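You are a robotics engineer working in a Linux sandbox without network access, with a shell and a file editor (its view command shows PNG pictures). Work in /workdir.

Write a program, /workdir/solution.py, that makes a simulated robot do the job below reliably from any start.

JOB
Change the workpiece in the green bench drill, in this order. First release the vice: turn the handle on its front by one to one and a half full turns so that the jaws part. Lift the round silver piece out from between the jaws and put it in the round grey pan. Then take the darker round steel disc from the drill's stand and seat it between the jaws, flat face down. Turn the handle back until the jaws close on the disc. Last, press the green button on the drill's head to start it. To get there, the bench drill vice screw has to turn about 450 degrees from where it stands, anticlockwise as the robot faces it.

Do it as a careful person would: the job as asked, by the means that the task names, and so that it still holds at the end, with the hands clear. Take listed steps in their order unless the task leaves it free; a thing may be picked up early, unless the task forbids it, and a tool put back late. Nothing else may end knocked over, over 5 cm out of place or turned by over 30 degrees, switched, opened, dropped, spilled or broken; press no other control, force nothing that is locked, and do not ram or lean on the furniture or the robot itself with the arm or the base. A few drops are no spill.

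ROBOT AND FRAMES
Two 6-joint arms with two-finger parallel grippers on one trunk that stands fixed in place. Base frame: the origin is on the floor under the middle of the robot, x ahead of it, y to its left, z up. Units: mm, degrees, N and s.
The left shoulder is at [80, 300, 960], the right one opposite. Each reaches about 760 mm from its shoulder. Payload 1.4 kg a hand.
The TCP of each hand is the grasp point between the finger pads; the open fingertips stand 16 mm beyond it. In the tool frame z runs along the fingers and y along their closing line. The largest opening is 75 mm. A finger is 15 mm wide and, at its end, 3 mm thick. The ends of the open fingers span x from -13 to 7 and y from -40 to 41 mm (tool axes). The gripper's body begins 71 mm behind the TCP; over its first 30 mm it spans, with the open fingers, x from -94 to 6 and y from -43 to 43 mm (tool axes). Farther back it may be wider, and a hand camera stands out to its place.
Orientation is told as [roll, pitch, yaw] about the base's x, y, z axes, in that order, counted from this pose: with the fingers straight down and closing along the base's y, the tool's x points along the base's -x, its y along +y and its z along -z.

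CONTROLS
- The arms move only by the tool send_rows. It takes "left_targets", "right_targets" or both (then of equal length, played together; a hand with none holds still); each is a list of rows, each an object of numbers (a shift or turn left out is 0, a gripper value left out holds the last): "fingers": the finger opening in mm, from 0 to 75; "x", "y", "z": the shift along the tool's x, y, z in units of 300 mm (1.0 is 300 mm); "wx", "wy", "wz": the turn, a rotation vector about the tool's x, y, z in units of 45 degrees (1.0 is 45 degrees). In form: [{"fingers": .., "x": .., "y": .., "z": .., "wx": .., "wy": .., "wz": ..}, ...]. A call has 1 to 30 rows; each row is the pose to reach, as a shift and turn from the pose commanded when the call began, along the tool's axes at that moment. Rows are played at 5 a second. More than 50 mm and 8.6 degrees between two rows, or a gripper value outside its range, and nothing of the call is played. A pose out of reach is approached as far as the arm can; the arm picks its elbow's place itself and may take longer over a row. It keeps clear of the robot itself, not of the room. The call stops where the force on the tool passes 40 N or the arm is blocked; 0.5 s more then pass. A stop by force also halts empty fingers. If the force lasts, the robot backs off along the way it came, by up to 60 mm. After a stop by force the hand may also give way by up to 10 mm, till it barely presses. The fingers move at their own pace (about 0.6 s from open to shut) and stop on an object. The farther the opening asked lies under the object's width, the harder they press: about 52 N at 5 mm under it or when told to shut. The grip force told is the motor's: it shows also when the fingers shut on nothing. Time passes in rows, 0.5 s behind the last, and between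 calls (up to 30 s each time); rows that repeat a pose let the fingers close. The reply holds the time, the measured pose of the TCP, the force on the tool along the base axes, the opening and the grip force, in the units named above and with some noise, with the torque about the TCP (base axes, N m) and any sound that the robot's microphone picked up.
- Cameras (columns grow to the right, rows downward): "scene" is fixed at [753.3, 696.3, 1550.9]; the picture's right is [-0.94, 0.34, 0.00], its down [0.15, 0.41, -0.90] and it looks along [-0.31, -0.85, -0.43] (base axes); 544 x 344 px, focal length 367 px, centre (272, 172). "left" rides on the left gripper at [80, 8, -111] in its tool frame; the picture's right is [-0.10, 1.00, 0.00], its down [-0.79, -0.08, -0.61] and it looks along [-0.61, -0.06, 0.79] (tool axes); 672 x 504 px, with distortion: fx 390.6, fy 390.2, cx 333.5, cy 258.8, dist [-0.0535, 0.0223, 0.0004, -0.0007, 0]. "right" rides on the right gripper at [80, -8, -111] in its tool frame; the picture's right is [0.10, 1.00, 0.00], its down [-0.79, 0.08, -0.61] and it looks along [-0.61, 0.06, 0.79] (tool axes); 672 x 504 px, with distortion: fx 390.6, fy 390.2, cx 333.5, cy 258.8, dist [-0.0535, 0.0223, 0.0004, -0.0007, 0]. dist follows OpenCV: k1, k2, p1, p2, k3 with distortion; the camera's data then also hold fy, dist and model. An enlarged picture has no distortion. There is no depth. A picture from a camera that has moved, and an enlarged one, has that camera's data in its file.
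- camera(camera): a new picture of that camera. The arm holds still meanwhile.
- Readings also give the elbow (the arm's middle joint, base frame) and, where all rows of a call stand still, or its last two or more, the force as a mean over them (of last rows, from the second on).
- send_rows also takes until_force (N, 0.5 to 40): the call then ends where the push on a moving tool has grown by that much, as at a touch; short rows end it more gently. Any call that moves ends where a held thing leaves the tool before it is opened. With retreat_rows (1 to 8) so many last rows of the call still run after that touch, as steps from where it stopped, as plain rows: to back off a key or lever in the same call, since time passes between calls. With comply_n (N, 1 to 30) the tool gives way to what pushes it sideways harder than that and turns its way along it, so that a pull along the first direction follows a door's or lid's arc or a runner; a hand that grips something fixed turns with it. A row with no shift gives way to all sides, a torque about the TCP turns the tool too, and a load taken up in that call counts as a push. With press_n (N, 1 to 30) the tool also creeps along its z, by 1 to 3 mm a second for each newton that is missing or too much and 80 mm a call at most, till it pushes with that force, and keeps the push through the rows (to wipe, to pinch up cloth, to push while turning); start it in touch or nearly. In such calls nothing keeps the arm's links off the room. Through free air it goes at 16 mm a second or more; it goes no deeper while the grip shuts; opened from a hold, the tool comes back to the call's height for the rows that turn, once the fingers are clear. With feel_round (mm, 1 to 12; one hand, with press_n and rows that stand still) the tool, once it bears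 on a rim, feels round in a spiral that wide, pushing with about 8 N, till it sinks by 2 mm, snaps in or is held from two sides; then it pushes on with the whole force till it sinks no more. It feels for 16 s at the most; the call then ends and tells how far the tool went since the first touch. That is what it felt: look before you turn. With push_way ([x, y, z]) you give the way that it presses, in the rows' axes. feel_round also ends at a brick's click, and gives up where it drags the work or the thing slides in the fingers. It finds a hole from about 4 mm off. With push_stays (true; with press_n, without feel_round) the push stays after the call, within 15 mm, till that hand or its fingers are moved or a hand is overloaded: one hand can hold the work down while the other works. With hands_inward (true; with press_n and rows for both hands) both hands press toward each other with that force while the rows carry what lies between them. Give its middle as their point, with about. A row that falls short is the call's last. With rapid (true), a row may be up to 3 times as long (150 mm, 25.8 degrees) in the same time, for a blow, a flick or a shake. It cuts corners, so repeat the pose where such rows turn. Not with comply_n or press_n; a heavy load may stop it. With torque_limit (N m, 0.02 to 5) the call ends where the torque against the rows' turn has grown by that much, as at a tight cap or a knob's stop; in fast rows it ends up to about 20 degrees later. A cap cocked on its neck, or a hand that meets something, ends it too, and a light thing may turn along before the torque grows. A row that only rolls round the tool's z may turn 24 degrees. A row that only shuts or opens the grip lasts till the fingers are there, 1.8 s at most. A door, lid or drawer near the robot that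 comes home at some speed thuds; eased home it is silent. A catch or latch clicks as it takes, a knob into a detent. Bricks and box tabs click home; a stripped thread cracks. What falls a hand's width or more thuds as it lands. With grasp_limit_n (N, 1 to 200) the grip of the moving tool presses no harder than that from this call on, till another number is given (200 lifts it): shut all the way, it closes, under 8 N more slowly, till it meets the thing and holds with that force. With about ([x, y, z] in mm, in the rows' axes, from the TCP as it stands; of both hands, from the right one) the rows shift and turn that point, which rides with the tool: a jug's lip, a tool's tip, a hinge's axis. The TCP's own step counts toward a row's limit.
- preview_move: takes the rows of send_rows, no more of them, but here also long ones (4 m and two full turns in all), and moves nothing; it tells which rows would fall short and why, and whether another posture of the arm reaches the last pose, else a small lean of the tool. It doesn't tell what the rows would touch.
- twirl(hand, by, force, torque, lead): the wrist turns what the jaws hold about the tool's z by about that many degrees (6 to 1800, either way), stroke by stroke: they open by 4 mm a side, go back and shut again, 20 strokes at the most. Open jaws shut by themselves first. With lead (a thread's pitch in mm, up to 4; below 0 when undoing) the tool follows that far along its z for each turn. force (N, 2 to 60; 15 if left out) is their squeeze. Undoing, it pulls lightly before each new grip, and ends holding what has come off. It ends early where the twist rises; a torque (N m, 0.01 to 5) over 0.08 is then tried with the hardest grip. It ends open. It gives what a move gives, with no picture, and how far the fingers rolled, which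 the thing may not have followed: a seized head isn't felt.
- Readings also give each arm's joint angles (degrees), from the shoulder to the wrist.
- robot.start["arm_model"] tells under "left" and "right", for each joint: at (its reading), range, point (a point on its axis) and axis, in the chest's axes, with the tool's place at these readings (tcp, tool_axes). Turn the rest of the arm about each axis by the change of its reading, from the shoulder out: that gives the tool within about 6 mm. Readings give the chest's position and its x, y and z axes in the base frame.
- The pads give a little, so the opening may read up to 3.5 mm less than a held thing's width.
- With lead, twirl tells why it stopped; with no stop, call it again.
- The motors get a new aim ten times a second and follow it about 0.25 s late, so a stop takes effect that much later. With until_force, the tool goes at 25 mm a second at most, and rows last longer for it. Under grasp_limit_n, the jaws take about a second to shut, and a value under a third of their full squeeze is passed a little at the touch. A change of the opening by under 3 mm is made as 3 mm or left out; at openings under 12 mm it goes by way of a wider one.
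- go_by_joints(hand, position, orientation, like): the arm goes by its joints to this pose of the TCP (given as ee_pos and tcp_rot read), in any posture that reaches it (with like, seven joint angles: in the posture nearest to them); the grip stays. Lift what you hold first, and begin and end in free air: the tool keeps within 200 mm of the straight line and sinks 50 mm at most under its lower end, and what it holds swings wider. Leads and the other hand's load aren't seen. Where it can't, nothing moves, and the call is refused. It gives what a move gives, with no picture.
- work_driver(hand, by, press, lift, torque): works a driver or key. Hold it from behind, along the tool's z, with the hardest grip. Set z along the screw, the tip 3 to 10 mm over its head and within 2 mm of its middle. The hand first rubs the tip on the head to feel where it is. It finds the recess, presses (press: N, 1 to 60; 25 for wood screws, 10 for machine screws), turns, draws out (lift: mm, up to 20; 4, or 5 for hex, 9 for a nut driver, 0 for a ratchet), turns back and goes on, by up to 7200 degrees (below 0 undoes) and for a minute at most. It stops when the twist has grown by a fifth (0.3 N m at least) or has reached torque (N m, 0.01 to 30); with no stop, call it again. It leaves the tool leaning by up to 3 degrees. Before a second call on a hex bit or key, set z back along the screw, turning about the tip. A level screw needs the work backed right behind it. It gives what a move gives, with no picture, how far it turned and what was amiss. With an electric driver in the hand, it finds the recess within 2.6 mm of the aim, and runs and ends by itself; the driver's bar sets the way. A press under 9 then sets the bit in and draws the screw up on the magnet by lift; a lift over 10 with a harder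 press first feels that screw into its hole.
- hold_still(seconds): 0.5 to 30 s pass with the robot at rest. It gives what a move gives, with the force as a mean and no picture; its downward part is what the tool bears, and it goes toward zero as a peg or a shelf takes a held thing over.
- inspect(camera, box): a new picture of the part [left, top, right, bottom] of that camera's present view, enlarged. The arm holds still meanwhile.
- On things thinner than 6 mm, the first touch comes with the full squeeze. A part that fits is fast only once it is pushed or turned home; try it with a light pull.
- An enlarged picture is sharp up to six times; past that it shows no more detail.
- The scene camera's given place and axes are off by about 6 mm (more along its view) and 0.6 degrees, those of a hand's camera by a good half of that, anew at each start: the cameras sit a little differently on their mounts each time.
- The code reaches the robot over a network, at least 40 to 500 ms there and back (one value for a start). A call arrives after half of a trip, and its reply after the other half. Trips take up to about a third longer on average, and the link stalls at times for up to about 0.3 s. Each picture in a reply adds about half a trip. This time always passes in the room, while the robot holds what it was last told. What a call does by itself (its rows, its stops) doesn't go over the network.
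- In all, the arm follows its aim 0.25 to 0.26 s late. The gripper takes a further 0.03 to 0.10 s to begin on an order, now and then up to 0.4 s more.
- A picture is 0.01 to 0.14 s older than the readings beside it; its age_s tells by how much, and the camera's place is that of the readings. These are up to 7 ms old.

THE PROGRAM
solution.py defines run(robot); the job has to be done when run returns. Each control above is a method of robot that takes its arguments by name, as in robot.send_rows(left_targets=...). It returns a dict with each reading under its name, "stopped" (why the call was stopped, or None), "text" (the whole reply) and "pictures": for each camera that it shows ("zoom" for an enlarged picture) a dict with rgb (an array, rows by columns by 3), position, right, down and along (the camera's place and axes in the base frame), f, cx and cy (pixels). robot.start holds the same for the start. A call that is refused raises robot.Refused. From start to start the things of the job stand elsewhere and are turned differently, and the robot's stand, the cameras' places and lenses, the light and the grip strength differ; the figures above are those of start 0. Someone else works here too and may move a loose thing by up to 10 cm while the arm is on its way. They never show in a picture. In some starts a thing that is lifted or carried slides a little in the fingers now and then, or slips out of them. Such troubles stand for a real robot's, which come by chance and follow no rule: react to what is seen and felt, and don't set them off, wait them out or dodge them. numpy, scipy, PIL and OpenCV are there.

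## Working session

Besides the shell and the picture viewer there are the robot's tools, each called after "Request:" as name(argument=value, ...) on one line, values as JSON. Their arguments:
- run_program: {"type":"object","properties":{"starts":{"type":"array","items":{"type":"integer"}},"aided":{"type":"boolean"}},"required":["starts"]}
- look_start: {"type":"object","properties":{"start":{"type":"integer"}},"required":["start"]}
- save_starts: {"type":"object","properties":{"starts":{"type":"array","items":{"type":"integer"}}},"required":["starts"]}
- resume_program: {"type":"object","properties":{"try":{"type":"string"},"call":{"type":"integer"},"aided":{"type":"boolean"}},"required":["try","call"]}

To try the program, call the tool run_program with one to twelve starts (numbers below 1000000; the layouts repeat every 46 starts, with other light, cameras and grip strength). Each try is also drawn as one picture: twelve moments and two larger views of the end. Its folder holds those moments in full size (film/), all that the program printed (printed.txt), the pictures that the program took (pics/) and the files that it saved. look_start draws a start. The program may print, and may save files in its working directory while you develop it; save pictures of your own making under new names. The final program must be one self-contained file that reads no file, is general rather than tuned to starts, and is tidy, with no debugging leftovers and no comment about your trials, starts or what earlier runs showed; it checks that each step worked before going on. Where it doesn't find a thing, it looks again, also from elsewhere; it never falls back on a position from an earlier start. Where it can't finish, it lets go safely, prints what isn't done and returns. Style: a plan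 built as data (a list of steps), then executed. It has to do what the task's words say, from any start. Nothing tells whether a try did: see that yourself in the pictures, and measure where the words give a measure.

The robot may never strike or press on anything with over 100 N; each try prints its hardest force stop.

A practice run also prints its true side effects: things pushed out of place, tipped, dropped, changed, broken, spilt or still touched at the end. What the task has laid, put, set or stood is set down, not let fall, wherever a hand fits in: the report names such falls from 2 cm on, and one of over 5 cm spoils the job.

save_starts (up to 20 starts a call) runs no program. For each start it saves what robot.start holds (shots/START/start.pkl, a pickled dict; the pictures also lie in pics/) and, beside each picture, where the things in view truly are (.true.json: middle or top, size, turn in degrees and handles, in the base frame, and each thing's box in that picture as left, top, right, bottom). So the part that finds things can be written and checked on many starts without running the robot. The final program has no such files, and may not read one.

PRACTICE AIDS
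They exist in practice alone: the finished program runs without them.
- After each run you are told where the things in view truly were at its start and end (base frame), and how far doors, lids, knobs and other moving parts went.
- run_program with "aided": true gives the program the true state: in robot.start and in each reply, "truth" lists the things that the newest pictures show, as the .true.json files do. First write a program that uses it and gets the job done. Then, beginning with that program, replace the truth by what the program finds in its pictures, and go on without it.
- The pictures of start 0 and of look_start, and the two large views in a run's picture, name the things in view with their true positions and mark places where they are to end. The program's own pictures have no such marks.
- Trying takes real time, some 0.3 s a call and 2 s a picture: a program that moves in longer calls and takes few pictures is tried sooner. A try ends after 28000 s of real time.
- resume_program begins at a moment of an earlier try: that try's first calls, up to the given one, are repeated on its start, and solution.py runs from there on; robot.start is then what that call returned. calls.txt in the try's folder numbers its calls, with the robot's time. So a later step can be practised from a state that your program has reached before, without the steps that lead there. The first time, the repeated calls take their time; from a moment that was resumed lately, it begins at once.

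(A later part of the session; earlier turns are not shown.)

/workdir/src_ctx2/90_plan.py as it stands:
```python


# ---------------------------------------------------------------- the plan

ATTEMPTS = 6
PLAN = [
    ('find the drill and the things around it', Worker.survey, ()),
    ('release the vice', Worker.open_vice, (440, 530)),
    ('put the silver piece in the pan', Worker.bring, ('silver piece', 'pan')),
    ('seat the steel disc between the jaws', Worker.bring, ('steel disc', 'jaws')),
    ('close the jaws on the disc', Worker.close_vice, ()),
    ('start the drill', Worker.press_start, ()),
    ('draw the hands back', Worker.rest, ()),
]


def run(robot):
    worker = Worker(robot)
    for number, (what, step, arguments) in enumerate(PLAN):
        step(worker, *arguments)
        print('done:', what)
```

```bash
cd /workdir && cat src/80_skills.py
```

```text
# ---------------------------------------------------------------- the work

PEG = HUB + (-28, 0, CRANK_RADIUS)      # where the peg is thickest, with the crank upright
PEG_IN_HAND = np.array([-3.0, 0.0, 2.0])
FINGERTIP = np.array([(FINGER_EDGE, 0, FINGER_END), (-5.5, 0, FINGER_END)])
DIAMETER = 2 * PIECE_RADIUS
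PLAY = 18.0                             # by how much the fingers open wider than what they take
OPEN_FOR_PEG, OPEN_FOR_PIECE = 42.0, DIAMETER + PLAY
ALL_SIDES = [(0, azimuth) for azimuth in range(-165, 181, 15)]
RIMS = {SEAT: JAW_TOP, PAN_FLOOR: STAND_TOP + 40}
# Grips on a standing piece: the fingers' tilt and the grip's drawback; for steep ones also how high the tips are over its foot.
LEVEL_GRIPS = [(80, 0), (75, 2), (85, 4), (70, 5)]
STEEP_GRIPS = [(30, 0, 5), (15, 0, 5), (0, 0, 5), (42, 0, 5), (-20, 0, 5), (50, 1, 5), (56, 2, 5), (50, 2, 8), (56, 3, 11)]
# Pushes with the shut fingers: the angle from where they point toward their straight edge, and the length.
SHOVES = [(90, 40), (90, 70), (45, 40), (0, 40), (-30, 40)]
SKIM = 5                                # how much higher a piece is carried than it has to be lifted
FAIR = 18                               # the merit of a transfer that is worth making
ROUGHLY, CLOSELY = (3.5, 3.5, 6.0), (1.5, 1.5, 2.5)


def peg_grip(angle, tilt, roll):
    """The tool's pose on the peg with the crank at an angle; roll is about the screw, counted like that angle."""
    axes = turn(-roll * X) @ tool_axes(0, tilt)
    return pose(axes, carry(crank_pose(angle), PEG) - axes @ PEG_IN_HAND)


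def drawn_back(tool, distance):
    return tool @ shift(-distance * Z)


def at_height(tool, height):
    return shift((height - tool[2, 3]) * Z) @ tool


def tip_height(tool):
    return carry(tool, FINGERTIP)[:, 2].min()


def with_tips_at(tool, height):
    return shift((height - tip_height(tool)) * Z) @ tool


def piece_grip(tilt, height, along):
    """The tool's pose in the frame of a standing piece, whose axis crosses the fingers so far along them."""
    axes = tool_axes(0, tilt)
    return with_tips_at(pose(axes, -axes @ (0.5, 0, along)), height)


def piece_grips(name, sites):
    """The grips [(drawback, pose)] that may serve at all of the sites. The less of the piece they hold, the worse."""
    top = PIECE_HEIGHT[name]
    steep = [(drawback + 2.5 * max(0, 15 + height - top), piece_grip(tilt, height, 8.5)) for tilt, drawback, height in STEEP_GRIPS]
    level = [(drawback, piece_grip(tilt, top - 11.5, 5.0)) for tilt, drawback in LEVEL_GRIPS]
    return steep * ('jaws' not in sites) + level * (sites <= {'jaws', 'deck'})


def load_spheres(name, grip, lowest=2):
    """Spheres along both rims of a gripped piece, in the tool's frame."""
    rims = lathe((0, 0, 0), Z, [(lowest, 18), (PIECE_HEIGHT[name], 18)], 12)
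    return np.c_[carry(inverse(grip), rims), np.full(len(rims), 2)]


def squared(name, azimuth, width, lying):
    """A piece's pose at its place once fingers from an azimuth have closed on its rim or, if it lies, maybe on its faces."""
    return stance(name, azimuth + 90 * (width != DIAMETER)) if lying else pose(turn(azimuth * Z))


def way_in(grip, place, azimuth, back, up):
    """Tool poses that lead to a grip on a piece at a place: waiting, over the rim around it, and there."""
    floor, there = place[2], pose(turn(azimuth * Z), place) @ grip
    over = shift((RIMS.get(floor, floor) - floor + 11) * Z) @ there
    waiting = drawn_back(there, back)
    waiting[2, 3] = max(waiting[2, 3], over[2, 3]) + up
    return waiting, over, with_tips_at(there, JAW_TOP + 5) if floor == SEAT else there


def way_past(piece, tool):
    """Tool poses for leaning a held piece on the stand and leaving it: waiting, there, out from under it, and clear."""
    there = shift((STAND_TOP - carry(tool, piece.points)[:, 2].min()) * Z) @ tool
    out = shift(tool[:3, 2] * (-50, -50, 0)) @ there
    return shift(75 * Z) @ there, there, out, shift(75 * Z) @ out


def best(options):
    return max(options, default=None, key=lambda option: option[0])


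def top_merit(options):
    return max((option[0] for option in options), default=-np.inf)


class Worker(Cell):
    """The steps of the job."""

    def __init__(self, robot):
        super().__init__(robot)
        self.way_out, self.grip, self.sideways, self.fallen = [], None, False, False

    def back_out(self):
        way, self.way_out = self.way_out, []
        if way:
            self.active.glide(way, STEADY)

    def strokes(self, arm, by):
        """Options (merit, arm, tilt, roll, degrees) for turning the crank with one grip, by at most so much."""
        obstacles, hand = self.obstacles(arm, CRANK_PARTS | {'hub', 'neck'}, True), hand_spheres(OPEN_FOR_PEG, arm.camera)
        start, turns = self.bench.crank, np.linspace(0, by, int(abs(by) // 10) + 2)
        for tilt, roll in grid((85, 70, 55), np.arange(-100, 41, 20) * np.sign(by)):
            room = 30.0
            for number, degrees in enumerate(turns):
                grip = peg_grip(start + degrees, tilt, roll + degrees)
                postures = arm.postures([drawn_back(grip, 60), grip], spare=7)
                room = postures and min([room] + [obstacles.clearance(arm.spheres(joints, hand)) for joints in postures])
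                if not postures or room < 8:
                    break
                if number:
                    yield abs(degrees) / 4 + room / 3 + tilt / 15, arm, tilt, roll, degrees

    def crank_in_hand(self, arm):
        """The crank's angle as the hand on its peg tells it."""
        _, y, z = carry(arm.tool(), PEG_IN_HAND) - HUB
        return self.bench.crank + wrap(np.degrees(np.arctan2(y, z)) - self.bench.crank)

    def stroke(self, by):
        """Take the peg, turn the crank by as much of the angle as one grip allows, and let go. Tells if it stalled."""
        bench = self.bench
        arm, tilt, roll, degrees = self.choose((option for arm in self.arms for option in self.strokes(arm, np.clip(by, -200, 200))),
                                               'the handle is out of reach')
        planned, waiting = bench.crank, drawn_back(peg_grip(bench.crank, tilt, roll), 60)
        self.reach(arm, waiting, OPEN_FOR_PEG)
        if not bench.measure_crank(self.look(arm), 20):
            self.find_crank(90)
            self.reach(arm, waiting, OPEN_FOR_PEG)
            self.look(arm)
        if abs(bench.crank - planned) > 12:
            self.find_crank(90)
            raise Setback('the handle is not where it should be')
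        start = bench.crank
        grip = peg_grip(start, tilt, roll)
        arm.settle(drawn_back(grip, 55), ROUGHLY)
        self.way_out = [drawn_back(grip, 60)]
        arm.glide([grip], STEADY)
        arm.settle(grip, (2.0, 2.5, 2.5))
        if not 10 < arm.fingers(0.0) < 22:
            raise Setback('the fingers missed the handle')
        offset, stalled, self.way_out = self.crank_in_hand(arm) - start, False, []
        for part in np.array_split(np.linspace(0, degrees, int(abs(degrees) // 5) + 2)[1:], int(abs(degrees) // 30) + 1):
            arm.trace([peg_grip(start + step, tilt, roll + step) for step in part])
            bench.crank = self.crank_in_hand(arm) - offset
            stalled = abs(start + part[-1] - bench.crank) > 20
            if stalled:
                break
        self.leave_crank(arm)
        return stalled

    def leave_crank(self, arm):
        arm.relax()
        arm.fingers(OPEN_FOR_PEG)
        arm.glide([drawn_back(arm.tool(), 60)], STEADY)
        self.bench.measure_crank(self.look(arm), 40)

    def open_vice(self, least, most):
        """Turn the handle anticlockwise until it is between so many degrees from where it stood."""
        while self.bench.turned() < least:
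            if self.stroke((least + most) / 2 - self.bench.turned()):
                raise Setback('the handle does not turn')

    def close_vice(self):
        """Turn the handle clockwise until the jaws stop it, which has to be at the width of the disc."""
        while self.bench.gap() > DIAMETER - 2.5:
            if self.stroke(-200):
                break
        if abs(self.bench.gap() - DIAMETER) > 2:
            raise Setback('the jaws did not stop at the disc')

    def gauge(self, arm, name, opening):
        """A measure of the room that the arm has in a posture, aside from a piece. Fingertips need less of it."""
        obstacles, hand = self.obstacles(arm, {name}), hand_spheres(opening, arm.camera)

        def room(joints):
            spheres = arm.spheres(joints, hand)
            fine = spheres[:, 3] < 5
            return min(obstacles.clearance(spheres[~fine], 23) - 3, 3 * obstacles.clearance(spheres[fine], 6) + 3)
        return room

    def approaches(self, arm, name, grip, place, sides=ALL_SIDES, opening=OPEN_FOR_PIECE):
        """Options (merit, arm, place, (azimuth, back, up)) for reaching a piece at a place with a grip."""
        room, near, far = self.gauge(arm, name, opening), self.obstacles(arm, {name}), self.obstacles(arm, clutter=True)
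        load, (spare, least) = load_spheres(name, grip, 6), (1.5, -2) if arm.held else (4, 0)
        hand = np.r_[hand_spheres(opening, arm.camera), load]
        for drawback, azimuth in sides:
            _, over, there = way_in(grip, place, azimuth, 0, 0)
            postures = arm.postures([there, over], spare)
            inner = min(map(room, postures)) if postures else least
            for back, up in ((70, 4), (110, 4), (110, 35), (150, 20), (45, 45)) if inner > least else ():
                waiting = way_in(grip, place, azimuth, back, up)[0]
                outer = arm.postures(between(over, waiting, 25, 10), spare)
                if outer:
                    passage = min(min(room(joints), 3 * near.clearance(arm.spheres(joints, load)[:len(load)], 7)) for joints in outer)
                    aloft = far.clearance(arm.spheres(outer[-1], hand), 20)
                    seen = carry(arm.mount @ inverse(waiting), place + PIECE_HEIGHT[name] * Z)
                    framed = np.clip(30 + np.degrees(np.arctan2(seen[1], seen[2])), 0, 10)
                    if min(passage, aloft) > least:
                        leeway = min(map(arm.leeway, postures + outer))
                        merit = min(inner, passage, 2 * leeway) + aloft / 4 + min(leeway, 25) / 3 + framed - back / 60
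                        yield merit - drawback, arm, place, (azimuth, back, up)

    def placings(self, arm, name, grip, spots):
        for drawback, spot in spots:
            for merit, *rest in self.approaches(arm, name, grip, spot):
                yield merit - drawback, *rest

    def transfers(self, name, place, spots):
        """Options (merit, arm, grip, route) for taking a piece at a place so that it can be stood at one of the spots."""
        sites = {site_of(spot) for _, spot in spots} | {site_of(place)}
        for arm, (drawback, grip) in itertools.product(self.arms, piece_grips(name, sites)):
            take = best(self.approaches(arm, name, grip, place))
            put = take and best(self.placings(arm, name, grip, spots))
            if put:
                yield min(take[0], put[0]) + (take[0] + put[0]) / 10 - drawback, arm, grip, take[3]

    def open_spots(self, name):
        """Spots on the stand with room for a piece, around them and above: [(drawback, place)]."""
        things = Obstacles(self.bench.solids({name, 'stand'}))
        for spot in carry(STAND_POSE, grid(np.arange(-335, -100, 45), np.arange(-170, 171, 48), [STAND_TOP])):
            space = things.clearance(beads(spot + 20 * Z, spot + 150 * Z, 0, 5), 80)
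            if space > 45:
                yield (80 - space) / 4, spot

    def stages(self, name, candidates, spots, least=-np.inf):
        """Up to three of the candidate spots, from which a piece can be taken on to one of the given spots."""
        rated = ((drawback, stage, top_merit(self.transfers(name, stage, spots)))
                 for drawback, stage in sorted(candidates, key=lambda candidate: candidate[0]))
        return list(itertools.islice(((drawback + max(0, 35 - onward), stage) for drawback, stage, onward in rated if onward > least), 3))

    def shoves(self, arm, name, place):
        """Ways (drawback, from, to, end) of pushing a standing piece along with the edge or the tip of the shut fingers."""
        things = self.obstacles(arm, {name, 'stand', 'base'} if place[2] == BASE_TOP else {name, 'stand'})
        for azimuth, roll, (bearing, length) in itertools.product(range(-165, 181, 15), (90, -90), SHOVES):
            ahead, edge = turn(azimuth * Z) @ X, bearing == 90
            way = turn(bearing * np.cross(ahead, tool_axes(azimuth, 0, roll)[:, 0])) @ ahead
            start, end = place + 12 * edge * ahead + 7 * Z - (PIECE_RADIUS + 9) * way, place + length * way
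            inside = (abs(carry(inverse(STAND_POSE), end)[:2]) < STAND_HALF - 45).all()
            if inside and things.clearance(beads(place + 10 * way + 10 * Z, end + 10 * Z, PIECE_RADIUS, 4)) > 4:
                for axes in (tool_axes(azimuth, tilt, roll) for tilt in (30, 40, 50, 56, 62, 70)):
                    beside = pose(axes, start - axes @ (FINGERTIP.mean(0) + 6 * np.sign(bearing) * X))
                    yield 0 if edge else 10, beside, shift((length + 9) * way) @ beside, end

    def pushes(self, arm, name, place):
        """Options (merit, arm, poses, end) for getting a piece from a place to stand more in the open."""
        room, things = self.gauge(arm, name, 0.0), self.obstacles(arm, {name, 'stand', 'base'})
        for drawback, beside, pushed, end in self.shoves(arm, name, place):
            postures = arm.postures([beside], spare=4)
            if postures and room(postures[0]) > 0:
                poses = [drawn_back(beside, 120), beside, pushed, drawn_back(shift(8 * unit(beside[:3, 3] - pushed[:3, 3])) @ pushed, 120)]
                postures = arm.postures(poses[:1] + [step for pair in zip(poses, poses[1:]) for step in between(*pair, 25, 10)], 4)
                merit = postures and min(min(room(joints), 2 * arm.leeway(joints)) for joints in postures)
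                if postures and merit > 0:
                    yield merit - drawback + things.clearance(beads(end + 30 * Z, end + 150 * Z, 0, 5), 70) / 4, arm, poses, end

    def useful_pushes(self, name, spots, least):
        """The first of as few pushes as bring a piece to where it can be taken to one of the spots with more than some merit."""
        visited, frontier, found = [self.bench.places[name]], [(self.bench.places[name], None)], []
        while frontier and not found and len(visited) < 40:
            starts, frontier = frontier, []
            for place, earlier in starts:
                options = [option for arm in self.arms for option in self.pushes(arm, name, place)]
                for merit, arm, poses, end in sorted(options, key=lambda option: -option[0]):
                    if np.linalg.norm(visited - end, axis=1).min() > 20:
                        first, onward = earlier or (merit, arm, poses, end), top_merit(self.transfers(name, end, spots))
< truncated lines 273-319 >

    def examine(self, arm):
        """Look, and see how far the piece has slid in the fingers."""
        sight, name = self.look(arm), arm.held.name
        centre, sliding = shift(arm.held.centre), np.r_[3.5 * arm.tool()[2, :3], 0, 0, 0]
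        spread = np.diag(np.square([0.9, 0.7, 0.9, 0.7, 2.0, 0.7])) + np.outer(sliding, sliding)
        fit = lock_on(sight.view, [arm.held.moved(arm.mount)], sight.blockers, lambda solid: solid.name == name,
                      spread, self.random, arm.mount @ centre)
        if fit.support > 0.25:
            self.grip = self.grip @ centre @ inverse(nudge(fit.values)) @ inverse(centre)
            arm.held = PIECES[name].moved(inverse(self.grip))
        return sight

    def passable(self, arm, corners, wary=False):
        """Tells if the tool, with what it holds, can go straight from each of the poses to the next; if wary, with more room."""
        poses = [step for pair in zip(corners, corners[1:]) for step in between(*pair, 12, 5)]
        postures = arm.postures(poses, spare=2)
        if not postures or min(map(arm.leeway, postures)) < 2:
            return False
        room, things = self.gauge(arm, None, arm.opening), self.obstacles(arm)
        load = arm.held and load_spheres(arm.held.name, self.grip)
        needed = min(9, room(postures[0]) - 1, max(1, room(postures[-1]) - 1))
        for number, joints in enumerate(postures):
            extra = wary * min(number, len(postures) - 1 - number)
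            if arm.held and things.clearance(arm.spheres(joints, load)[:len(load)]) < min(7 + extra, 11):
                return False
            if room(joints) < min(needed + 2 * extra, 17):
                return False
        return True

    def detours(self, arm, start, end, top):
        """Ways for the laden tool that change height at some other place, where a fall would do clearly less harm; best first."""
        (low, high), foot = sorted((start, end), key=lambda tool: tool[2, 3]), inverse(self.grip)[:3, 3]
        bottom = low[2, 3] + max(0, RIMS[PAN_FLOOR] + 14 - carry(low, foot)[2])
        things, hand = self.obstacles(arm), arm.hand()

        def harm(corners):
            feet = [carry(corner, foot) for corner in corners]
            return self.bench.hazards(np.concatenate([np.linspace(*pair, round(np.linalg.norm(pair[1] - pair[0]) / 10), False)
                                                      for pair in zip(feet, feet[1:])])).sum()

        ways, direct = [], harm([low, at_height(low, top), at_height(high, top)])
        for offset in grid(np.arange(-210, 211, 30), np.arange(-210, 211, 30), [0]):
            shaft = [shift(offset) @ at_height(low, height) for height in (bottom, top)]
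            postures = arm.postures(shaft, spare=5)
            if postures and all(things.clearance(arm.spheres(joints, hand), 20) > 16 for joints in postures):
                corners = [low, at_height(low, bottom), *shaft, at_height(high, top), high]
                ways.append((harm(corners), corners if low is start else corners[::-1]))
        return [corners for risk, corners in sorted(ways, key=lambda way: way[0]) if risk < 0.8 * direct]

    def convey(self, arm, ends):
        """Carry the piece upright and no higher than need be to the first of the ends that can be reached so,
        or else by any free way to the last. Tells to which."""
        for backing in (False, True):
            if backing:
                self.back_out()
            start = arm.chain(arm.goal)[0]
            for end in ends:
                top = max(start[2, 3], end[2, 3] + SKIM)
                direct = [start, at_height(start, top), at_height(end, top), end]
                detours = self.detours(arm, start, end, top) if abs(start[2, 3] - end[2, 3]) > 70 else []
                for corners in detours + [direct]:
                    if self.passable(arm, corners, corners is not direct):
                        self.way_out = []
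                        for corner in corners:
                            if len(between(arm.chain(arm.goal)[0], corner, 1, 1)) > 1:
                                arm.glide([corner], LADEN)
                        return end
        self.reach(arm, ends[-1])
        return ends[-1]

    def put(self, arm, spots):
        """Stand the piece in the hand at one of the spots, and let go."""
        bench, name = self.bench, arm.held.name
        azimuth = angle_about(Z, X, (arm.tool() @ inverse(self.grip))[:3, 0])
        _, spot, route = self.choose(((merit - abs(wrap(route[0] - azimuth)) / 12, arm, spot, route)
                                      for merit, _, spot, route in self.placings(arm, name, self.grip, spots)),
                                     f'the {name} cannot be put down')
        (waiting, over, _), site = way_in(self.grip, spot, *route), site_of(spot)
        if self.convey(arm, [waiting] if site == 'pan' else [over, waiting]) is waiting:
            sight = self.examine(arm)
            if site == 'pan':
                pan = bench.places['pan']
                self.recognise(sight, 'pan')
                spot = spot + bench.places['pan'] - pan
            waiting, over, _ = way_in(self.grip, spot, *route)
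            arm.settle(waiting, ROUGHLY)
            self.way_out = [waiting]
            arm.glide([over], STEADY)
        self.way_out = [over, waiting]
        self.examine(arm)
        there = pose(turn(route[0] * Z), spot) @ self.grip
        ready = shift(((JAW_TOP - SEAT) * (site == 'jaws') + 7) * Z) @ there
        arm.glide([ready], GENTLE)
        arm.settle(ready, (2.5, 2.5, 3.5))
        if site == 'jaws':
            self.look(arm)
            arm.settle(ready, (1.0, 2.5, 3.5))
        lowest = JAW_TOP if site == 'jaws' else tip_height(there)
        arm.slide((lowest - 3 - tip_height(arm.tool())) * Z)
        arm.weight = 0.0
        arm.slide(-5 * Z)
        if tip_height(arm.tool()) > lowest + (5 if site == 'jaws' else 12):
            arm.weight = PIECE_WEIGHT[name]
            raise Setback(f'the {name} does not go down')
        arm.fingers(arm.opening + 3.3 if site == 'jaws' else OPEN_FOR_PIECE)
        arm.held, self.fallen = None, False
        bench.note(name, spot)
        self.back_out()

    def leanings(self, arm, name, grip):
        """Options (merit, arm, poses, spot) for leaning a piece on the open stand so that it settles on its face."""
        room, spots = self.gauge(arm, name, OPEN_FOR_PIECE), list(self.open_spots(name))
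        piece = PIECES[name].moved(inverse(grip))
        for azimuth, tilt, roll in grid(np.arange(-165, 181, 15), (45, 52, 30, 10), (90, -90, 0, 45, -45, 135, -135)):
            axes = tool_axes(azimuth, tilt, roll)
            upright = abs(axes[2] @ grip[2, :3])
            for drawback, spot in spots if upright > 0.7 else ():
                poses = way_past(piece, pose(axes, spot - axes @ piece.centre))
                postures = arm.postures(poses, spare=5)
                merit = postures and min(min(room(joints), 2 * arm.leeway(joints)) for joints in postures)
                if postures and merit > 0:
                    yield merit - drawback + 20 * upright, arm, poses, spot

    def rescues(self, name):
        """Options (merit, arm, grip, route, width) for taking a piece that lies, by its faces or by its rim."""
        place, heading = self.bench.places[name], self.bench.headings[name]
        ways = (PIECE_HEIGHT[name], 90), (DIAMETER, 0)
        for arm, (width, quarter), tilt in itertools.product(self.arms, ways, (0, 15, 30, 42, 52, 62, 75)):
            grip = piece_grip(tilt, 14, 9.0)
            sides = [(abs(skew) / 3, heading + quarter + half + skew) for half, skew in grid((0, 180), (0, -10, 10, -20, 20))]
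            take = best(self.approaches(arm, name, grip, place, sides, width + PLAY))
            if take and any(self.leanings(arm, name, inverse(squared(name, 0, width, True)) @ grip)):
                yield take[0], arm, grip, take[3], width

    def lean(self, arm):
        """Lean the piece in the hand on the stand, and draw the fingers out so that it settles on its face."""
        name = arm.held.name
        _, (waiting, there, out, clear), spot = self.choose(self.leanings(arm, name, self.grip), f'the {name} cannot be put down')
        self.convey(arm, [waiting])
        self.look(arm)
        self.way_out = [waiting]
        arm.glide([shift(10 * Z) @ there], STEADY)
        arm.settle(shift(10 * Z) @ there, ROUGHLY)
        arm.weight = 0.0
        arm.slide(-11 * Z)
        arm.fingers(arm.opening + 14)
        arm.held = None
        self.bench.note(name, spot)
        arm.glide([out], GENTLE)
        self.way_out = [clear]
        self.back_out()

    def advance(self, name, site):
        """Make one move that brings a piece nearer to a site. Tells if there was one."""
        bench = self.bench
        place, lying, spots = bench.places[name], bench.headings[name] is not None, bench.spots(site)
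        options = list(self.rescues(name) if lying else self.transfers(name, place, spots))
        if not options and not lying:
            spots = self.stages(name, bench.spots('deck'), spots)
            options = list(self.transfers(name, place, spots))
        pushes = []
        if site_of(place) == 'stand' and not lying and top_merit(options) < FAIR:
            others = [(drawback + np.linalg.norm(spot - place) / 30, spot) for drawback, spot in self.open_spots(name)]
            spots = spots + self.stages(name, others, spots, FAIR + 5)
            options = list(self.transfers(name, place, spots))
            if top_merit(options) < FAIR:
                pushes = self.useful_pushes(name, spots, top_merit(options) + 5 - 3 * self.setbacks)
        if pushes:
            self.push(name, *self.choose(pushes))
        elif options:
            arm, *grasp = self.choose(options)
            self.pick(arm, name, *grasp)
            if lying:
                self.lean(arm)
            else:
                self.put(arm, spots)
        return bool(pushes or options)

    def bring(self, name, site):
        """Bring a piece to a site. The jaws are reached with a level hand and the stand with a steep one,
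        so on the way the piece is stood on the vice's back and taken anew.
        One that has fallen into the pan is, if the fingers fit in, lifted and set down properly."""
        bench = self.bench
        for arm in self.arms:
            if arm.held:
                self.put_somewhere(arm, site)
        for _ in range(8):
            if name not in bench.places or site == 'pan' and site_of(bench.places[name]) == 'deck':
                self.locate('pan')
            self.locate(name)
            arrived = site_of(bench.places[name]) == site
            if arrived and bench.headings[name] is None and (site == 'jaws' or not self.fallen):
                return
            if arrived and self.setbacks > 4 or not self.advance(name, site):
                if arrived:
                    return
                raise Setback(f'the {name} is out of reach')
        raise Setback(f'the {name} does not stay where it is put')

    def put_somewhere(self, arm, site):
        """Put the piece in the hand down at a site or, where its grip does not allow that, on the vice's back."""
        if self.sideways:
            return self.lean(arm)
        if site == 'pan':
            self.locate('pan')
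        spots = self.bench.spots(site)
        self.put(arm, spots if any(self.placings(arm, arm.held.name, self.grip, spots)) else self.bench.spots('deck'))

    def presses(self, arm):
        """Options (merit, arm, tool) with the shut fingertips on the start button."""
        obstacles, hand = self.obstacles(arm), hand_spheres(0.0, arm.camera)
        for azimuth, tilt, roll in grid((0, -15, 15, -30, 30), (90, 100, 110, 120), (0, -45, 45)):
            axes = tool_axes(azimuth, tilt, roll)
            tool = pose(axes, BUTTON - axes @ FINGERTIP.mean(0))
            postures = arm.postures([shift(along * X) @ tool for along in (-75, -15, 15)], spare=2)
            room = postures and obstacles.clearance(arm.spheres(postures[1], hand))
            if postures and room > 8:
                lamp = carry(inverse(shift(-75 * X) @ tool), lathe(LAMP, X, [(0, 12)], 8))
                hidden = np.mean(cast(hand_solids(0.0), arm.camera, unit(lamp - arm.camera))[0] >= 0)
                yield min(room, 12) + min(arm.leeway(postures[2]), 30) / 2 + 60 * axes[0, 2] - abs(roll) / 20 - 60 * hidden, arm, tool

    def running(self, sight):
        """Tells if the pilot lamp on the drill's head shines."""
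        pixels = sight.view.project(carry(sight.to_camera, lathe(LAMP, X, [(0, 1.0), (0, 2.5), (0, 4.0)], 8)))
        return np.mean(sample(sight.view.rgb, pixels[None]).min(2) > 170) > 0.3

    def press_start(self):
        """Press the green button until it clicks, and see that the lamp is on."""
        arm, tool = self.choose((option for arm in self.arms for option in self.presses(arm)), 'the start button is out of reach')
        waiting = shift(-75 * X) @ tool
        self.reach(arm, waiting, 0.0)
        if self.running(self.look(arm)):
            return
        arm.settle(waiting, ROUGHLY)
        self.way_out = [waiting]
        arm.glide([shift(-14 * X) @ tool], STEADY)
        self.look(arm)
        arm.settle(shift(-8 * X) @ tool, (3.0, 2.0, 2.5))
        arm.glide([shift(2 * X) @ tool], GENTLE)
        for force in range(2, 32, 2):
            astray = np.abs(arm.tool()[:3, 3] - tool[:3, 3]).max() > 11
            if astray or 'click' in str(arm.reply.get('heard')):
                break
            arm.follow([arm.goal], push=force * X)
        self.back_out()
        if not self.running(self.look(arm)):
            raise Setback('the drill has not started')

    def recover(self):
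        """After a setback: let go of anything but a piece that is safely held, and get back into the open."""
        arm = self.active
        if arm is None:
            return
        arm.send([{}])
        if arm.held and arm.opening < (15 if self.sideways else 30):
            arm.held, arm.weight, self.fallen, self.lost_at = None, 0.0, True, arm.tool()[:3, 3]
            away = shift(6 * Z) @ drawn_back(arm.tool(), 60)
            self.way_out = self.way_out or [away] * self.passable(arm, [arm.tool(), away])
        if not arm.held and np.linalg.norm(carry(arm.tool(), PEG_IN_HAND) - HUB) < 65:
            self.way_out = []
            self.leave_crank(arm)
        elif not arm.held and self.way_out and arm.opening < OPEN_FOR_PIECE - 3 and arm.tool()[2, 3] < BUTTON[2] - 100:
            arm.fingers(OPEN_FOR_PIECE)
        self.back_out()

    def give_up(self):
        """Put down what the hand holds, and draw the arms back."""
        for arm in self.arms:
            if arm.held:
                self.put_somewhere(arm, 'deck')
        self.rest()
```

```bash
cd /workdir && cat src/90_plan.py; cat tools/sl.sh tools/sum.sh
```

```text
# ---------------------------------------------------------------- the plan

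ATTEMPTS = 9
PLAN = [
    ('find the drill and the things around it', Worker.survey, ()),
    ('release the vice', Worker.open_vice, (425, 475)),
    ('put the silver piece in the pan', Worker.bring, ('silver piece', 'pan')),
    ('seat the steel disc between the jaws', Worker.bring, ('steel disc', 'jaws')),
    ('close the jaws on the disc', Worker.close_vice, ()),
    ('start the drill', Worker.press_start, ()),
    ('draw the hands back', Worker.rest, ()),
]


def attempt(worker, step, arguments):
    """Try a step until it has worked. Tells if it did."""
    worker.setbacks = 0
    for _ in range(ATTEMPTS):
        try:
            if worker.setbacks:
                worker.recover()
            step(worker, *arguments)
            return True
        except Setback as setback:
            print('setback:', setback)
            worker.setbacks += 1
    return False


def run(robot):
    worker = Worker(robot)
    for number, (what, step, arguments) in enumerate(PLAN):
        if not attempt(worker, step, arguments):
            worker.setbacks = 0
            attempt(worker, Worker.give_up, ())
            print('not done:', '; '.join(entry[0] for entry in PLAN[number:]))
            return
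        print('done:', what)
#!/bin/bash
awk -F'[][]' -v A=$2 -v B=$3 '$2>=A && $2<=B' /workdir/runs/$1/trace.txt | sed -e 's/(array(//g; s/ dq \[[^]]*\]//; s/; the commanded pose.*//' | grep -v -E 'search|TEXT' | cut -c1-${4:-170}
#!/bin/bash
# tools/sum.sh 021 : events of each try
cd /workdir; for d in runs/$1_start*; do echo "== ${d#*_start} $(tail -n 1 $d/trace.txt | cut -c1-50)"; grep -E 'LAID|leaned|pushed|setback|Traceback|Error|not done' $d/trace.txt | sed -e 's/(array(//g; s/PRINT //; s/; the commanded pose.*//; s/stopped in row.*hand)://' | cut -c1-130; done
```

```bash
cd /workdir && sed -n 270,322p src/80_skills.py; cat src/70_worker.py
```

```text
                for merit, arm, poses, end in sorted(options, key=lambda option: -option[0]):
                    if np.linalg.norm(visited - end, axis=1).min() > 20:
                        first, onward = earlier or (merit, arm, poses, end), top_merit(self.transfers(name, end, spots))
                        visited.append(end)
                        frontier.append((end, first))
                        if onward > least:
                            found.append((min(merit, first[0]) + min(onward, 2 * FAIR), *first[1:]))
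        return found

    def push(self, name, arm, poses, end):
        """Push a piece that cannot be gripped well as it is, so that it stands at the end."""
        place = self.bench.places[name]
        self.reach(arm, poses[0], 0.0)
        self.recognise(self.look(arm), name)
        waiting, beside, pushed, clear = (shift(self.bench.places[name] - place) @ tool for tool in poses)
        arm.settle(waiting, ROUGHLY)
        self.way_out = [waiting]
        arm.glide([drawn_back(beside, 30)], STEADY)
        arm.settle(drawn_back(beside, 30), (2.0, 2.0, 3.5))
        arm.glide([beside], STEADY)
        arm.settle(beside, (2.5, 2.5, 2.5))
        arm.glide([pushed], GENTLE)
        self.bench.places[name] = self.bench.places[name] + end - place
        self.way_out = [clear @ shift(120 * Z), clear]
        self.back_out()

    def pick(self, arm, name, grip, route, width=DIAMETER):
        """Take a piece where it has a width, and lift it clear."""
        bench = self.bench
        self.reach(arm, way_in(grip, bench.places[name], *route)[0], width + PLAY)
        self.recognise(self.look(arm), name)
        waiting, over, there = way_in(grip, bench.places[name], *route)
        arm.settle(waiting, ROUGHLY)
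        self.way_out = [over, waiting]
        arm.glide([over], STEADY)
        self.look(arm)
        arm.settle(over, (2.0, 2.0, 6.0))
        arm.glide([there], STEADY)
        arm.settle(there, CLOSELY)
        if site_of(bench.places[name]) == 'jaws':
            arm.slide((JAW_TOP - 9 - tip_height(arm.tool())) * Z)
        self.sideways = bench.headings[name] is not None
        if not -5 < arm.fingers(0.0) - width < 3 + 4 * self.sideways:
            raise Setback(f'the fingers missed the {name}')
        piece = inverse(arm.tool()) @ shift(bench.places.pop(name)) @ squared(name, route[0], width, self.sideways)
        self.grip = inverse(shift(-carry(piece, PIECES[name].centre) * Y) @ piece)
        arm.held, arm.weight = PIECES[name].moved(inverse(self.grip)), PIECE_WEIGHT[name]
        arm.glide([shift(SKIM * Z) @ over], GENTLE)
        arm.settle(shift(SKIM * Z) @ over, (4.0, 4.0, 5.0))
        self.way_out = [waiting]

    def examine(self, arm):
        """Look, and see how far the piece has slid in the fingers."""


# ---------------------------------------------------------------- getting about and finding things

GAZE = turn(-22 * Y) @ Z                # a line of sight past the fingertips, in the tool's frame
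VICE = np.array([-110.0, 0.0, 915.0])
SEARCH_TARGETS = [np.array([-60, 0, SEAT]), *carry(STAND_POSE, np.r_[grid((-330, -190), (-160, 0, 160), [STAND_TOP]),
                                                                    grid((-40, 110), (-190, 190), [STAND_TOP])])]
CHANCE, LIKELY = 0.15, 0.28             # merits that anything may reach, and that suggest the thing sought
PROOF = 0.42                            # merit beyond chance, over several sights, that proves it
JAWS_LIKENESS = 0.1                     # merit that the edges of the empty jaws add


class Cell:
    """Both arms at the bench: planning their ways, and looking for things."""

    def __init__(self, robot):
        self.robot, self.random = robot, np.random.default_rng(0)
        self.bench, self.arms, self.active, self.setbacks = Bench(), [], None, 0
        self.lost_at, self.doubted = VICE, np.inf

    def choose(self, options, complaint=''):
        """The best of (merit, arm, ...) options. After setbacks, chance has a say, so that tries differ."""
        options = list(options)
        if not options:
            raise Setback(complaint)
        return max(options, key=lambda option: option[0] + 4 * (option[1] is self.active)
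                   + 3 * min(self.setbacks, 3) * self.random.random())[1:]

    def obstacles(self, arm, without=(), clutter=False):
        """What the arm has to keep clear of while the other one is at rest."""
        resting = [solid for other in self.arms if other is not arm
                   for solid in arm_solids(other.chain(other.kinematics.home), WIDE_OPEN, other.camera)]
        return Obstacles(self.bench.solids(without) + moved(TRUNK, arm.frame) + resting + [CLUTTER] * clutter)

    def travel(self, arm, goal, opening=None):
        """Bring the arm to a posture by a free way, after the other has gone to rest."""
        if self.active not in (None, arm):
            self.rest()
        self.active = arm
        if opening is not None and abs(arm.opening - opening) > 2:
            arm.fingers(opening)
        obstacles, hand = self.obstacles(arm, clutter=True), arm.hand()
        ends = [(end, obstacles.clearance(arm.spheres(end, hand), 60)) for end in (arm.joints, goal)]

        def free(joints):
            needed = min([margin] + [room - 1.5 + 1.5 * np.abs(joints - end).max() for end, room in ends])
            return obstacles.clearance(arm.spheres(joints, hand), margin) >= needed

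        for margin in (25, 14) if arm.calibrated else (55, 40):
            way = find_way(arm.joints, goal, free, arm.kinematics.low + 6, arm.kinematics.high - 6, self.random)
            if way:
                arm.rebase(0.3)
                return arm.sweep(way, FAST if arm.held is None else LADEN)
        raise Setback(f'the {arm.name} arm has no free way')

    def reach(self, arm, tool, opening=None):
        """Travel to a pose of the tool."""
        postures = arm.postures([tool], 0.0)
        if not postures:
            raise Setback(f'the {arm.name} arm does not reach so far')
        self.travel(arm, postures[0], opening)

    def rest(self):
        if self.active:
            self.travel(self.active, self.active.kinematics.home)
        self.active = None

    def look(self, arm):
        others = [solid for other in self.arms if other is not arm for solid in other.solids()]
        return arm.look(self.bench.solids(), others)

    def viewpoints(self, arm, target, distance, without, used):
        """Options (merit, arm, posture) from which the arm's camera sees the target, if possible from a new side."""
        obstacles, hand, solids = self.obstacles(arm, clutter=True), arm.hand(), self.bench.solids(without)
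        marks = lathe(target, Z, [(0, 18), (-8, 18)], 6)
        for azimuth, tilt, farther in grid(np.arange(-120, 121, 20), np.arange(0, 61, 15), (0, 110)):
            axes = tool_axes(azimuth, tilt)
            gaze = axes @ GAZE
            eye = target - (distance + farther) * gaze
            postures = arm.postures([pose(axes, eye - axes @ arm.camera)], spare=8)
            if postures and obstacles.clearance(arm.spheres(postures[0], hand), 60) > (25 if arm.calibrated else 55):
                share = np.mean(cast(solids, eye, unit(marks - eye))[1] > np.linalg.norm(marks - eye, axis=1) - 5)
                novelty = min([0.4] + [np.linalg.norm(unit(target - sight.eye()) - gaze) for sight in used])
                merit = 30 * share + 15 * unit(VICE - eye) @ gaze + 20 * min(0.7, -gaze[2]) + 30 * novelty - farther / 20
                yield merit - 20 * (-gaze[2] < GRAZING) * bool(without & set(TOPS)) - np.abs(postures[0] - arm.joints).mean() / 5, arm, postures[0]

    def view(self, target, without, arms=None, distance=290, used=()):
        """Take a camera to where it sees the target, if there is such a place, and look. A laden arm does all the looking."""
        arms = arms or [arm for arm in self.arms if arm.held] or self.arms
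        options = [option for arm in arms for option in self.viewpoints(arm, target, distance, without, used)]
        if not options:
            return None
        arm, posture = self.choose(options)
        self.travel(arm, posture)
        return self.look(arm)

    def calibrate(self, arm):
        """Have the arm learn where the drill is, unless it knows."""
        if not arm.calibrated:
            self.view(VICE, CRANK_PARTS, [arm], 340)
        if not arm.calibrated:
            raise Setback(f'the {arm.name} hand does not see the drill')

    def overview(self):
        """An enlarged view of the stand from the fixed camera."""
        region = self.scene.view.project(carry(self.scene.to_camera, block((-400, -50), (-220, 180), (STAND_TOP, JAW_TOP))))
        low, high = np.clip([region.min(0), region.max(0)], 0, self.scene.view.size)
        zoom = View(self.robot.inspect(camera='scene', box=[int(edge) for edge in (*low, *high)])['pictures']['zoom'])
        robot = [solid for arm in self.arms for solid in arm.solids()] + moved(TRUNK, self.arms[0].frame)
        return Sight(zoom, self.scene.to_camera, moved(robot, self.scene.to_camera))

    def sights(self, name, known, used):
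        """Views in which to seek a thing: where it was, from the fixed camera, then in the pan and all over the stand."""
        if known is not None:
            yield self.view(known + TOPS[name].centre, {name})
        self.rest()
        yield self.overview()
        pan = [self.bench.places['pan'] + 30 * Z] if 'pan' in self.bench.places else []
        last = self.lost_at if known is None else known
        for target in pan + sorted(SEARCH_TARGETS, key=lambda target: np.linalg.norm((target - last)[:2])):
            yield self.view(target, {name}, distance=340, used=used)

    def evidence(self, sights, name, find):
        """How much the sights together speak for a find, and how the best of them has it."""
        checks = [self.bench.check(sight, name, find.place, find.heading, 8) for sight in sights]
        clearest = max((find for find, _ in checks), key=lambda find: find.merit)
        chance = CHANCE + JAWS_LIKENESS * (site_of(find.place) == 'jaws')
        return clearest._replace(merit=sum(find.merit - chance * share for find, share in checks))

    def locate(self, name):
        """Find a loose thing and note how it rests. Looks are added, from other sides, until the evidence is enough."""
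        bench, sights = self.bench, []
        known = bench.places.pop(name, None)
        for sight in filter(None, self.sights(name, known, sights)):
            sights.append(sight)
            if known is not None:
                find, _ = bench.check(sight, name, known, bench.headings[name], 14)
                if find.merit > LIKELY:
                    return bench.note(name, find.place, find.heading)
            suspects = [find for find in bench.search(sight, name)[:4] if find.merit > CHANCE]
            for closer in (True, True, True, False) if suspects else ():
                find = max((self.evidence(sights, name, find) for find in suspects), key=lambda find: find.merit)
                if find.merit > PROOF and len(sights) > 1:
                    return bench.note(name, find.place, find.heading)
                worth = closer and find.merit > LIKELY - CHANCE
                close_up = worth and self.view(find.place + TOPS[name].centre, {name}, distance=240, used=sights)
                if not close_up:
                    break
                sights.append(close_up)
                suspects += bench.search(close_up, name, find.place, 40)[:2]
        raise Setback(f'the {name} is nowhere to be seen')

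    def recognise(self, sight, name):
        """Note where exactly a thing is. It is a setback if the sight shows its place without it, unless that was checked before."""
        place = self.bench.places[name]
        find, share = self.bench.check(sight, name, place, self.bench.headings[name], 14)
        if find.merit > CHANCE:
            self.bench.note(name, find.place, find.heading)
        elif share > 0.5 and find.merit < CHANCE / 2 and np.linalg.norm(place - self.doubted) > 10:
            self.doubted = place
            raise Setback(f'the {name} is not seen where it was')

    def find_crank(self, within):
        sight = self.view(HUB, CRANK_PARTS, distance=260)
        if not sight or not self.bench.measure_crank(sight, within):
            raise Setback('the handle of the vice is not in view')

    def survey(self):
        """Find the drill, its handle and the loose things."""
        self.rest()
        picture = self.robot.camera(camera='scene') if self.setbacks else self.robot.start
        view, robot = View(picture['pictures']['scene']), list(TRUNK)
        for name in ('left', 'right'):
            kinematics = Kinematics(self.robot.start, name)
            robot += arm_solids(kinematics.chain(kinematics.home), WIDE_OPEN, (80, 0, -111))
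        fit, drill = find_drill(view, robot)[0]
        if fit.support < 0.25:
            raise Setback('the drill is not in view')
        self.scene = Sight(view, nudge(fit.values) @ inverse(view.pose) @ drill, [])
        self.arms = self.arms or [Arm(self.robot, name, self.random) for name in ('left', 'right')]
        for arm in self.arms:
            arm.start_from(drill)
        self.bench, sight = Bench(), self.overview()
        self.bench.note('silver piece', self.bench.spots('jaws')[0][1])
        for name in ('pan', 'steel disc'):
            finds = [find for find in self.bench.search(sight, name, kinds=[STANDING]) if site_of(find.place) == 'stand']
            if finds and finds[0].merit > LIKELY:
                self.bench.note(name, finds[0].place)
        for arm in self.arms:
            self.calibrate(arm)
        self.find_crank(180)
        self.bench.crank_at_start = self.bench.crank
        for name in ('pan', 'steel disc'):
            if name not in self.bench.places:
                self.locate(name)
```

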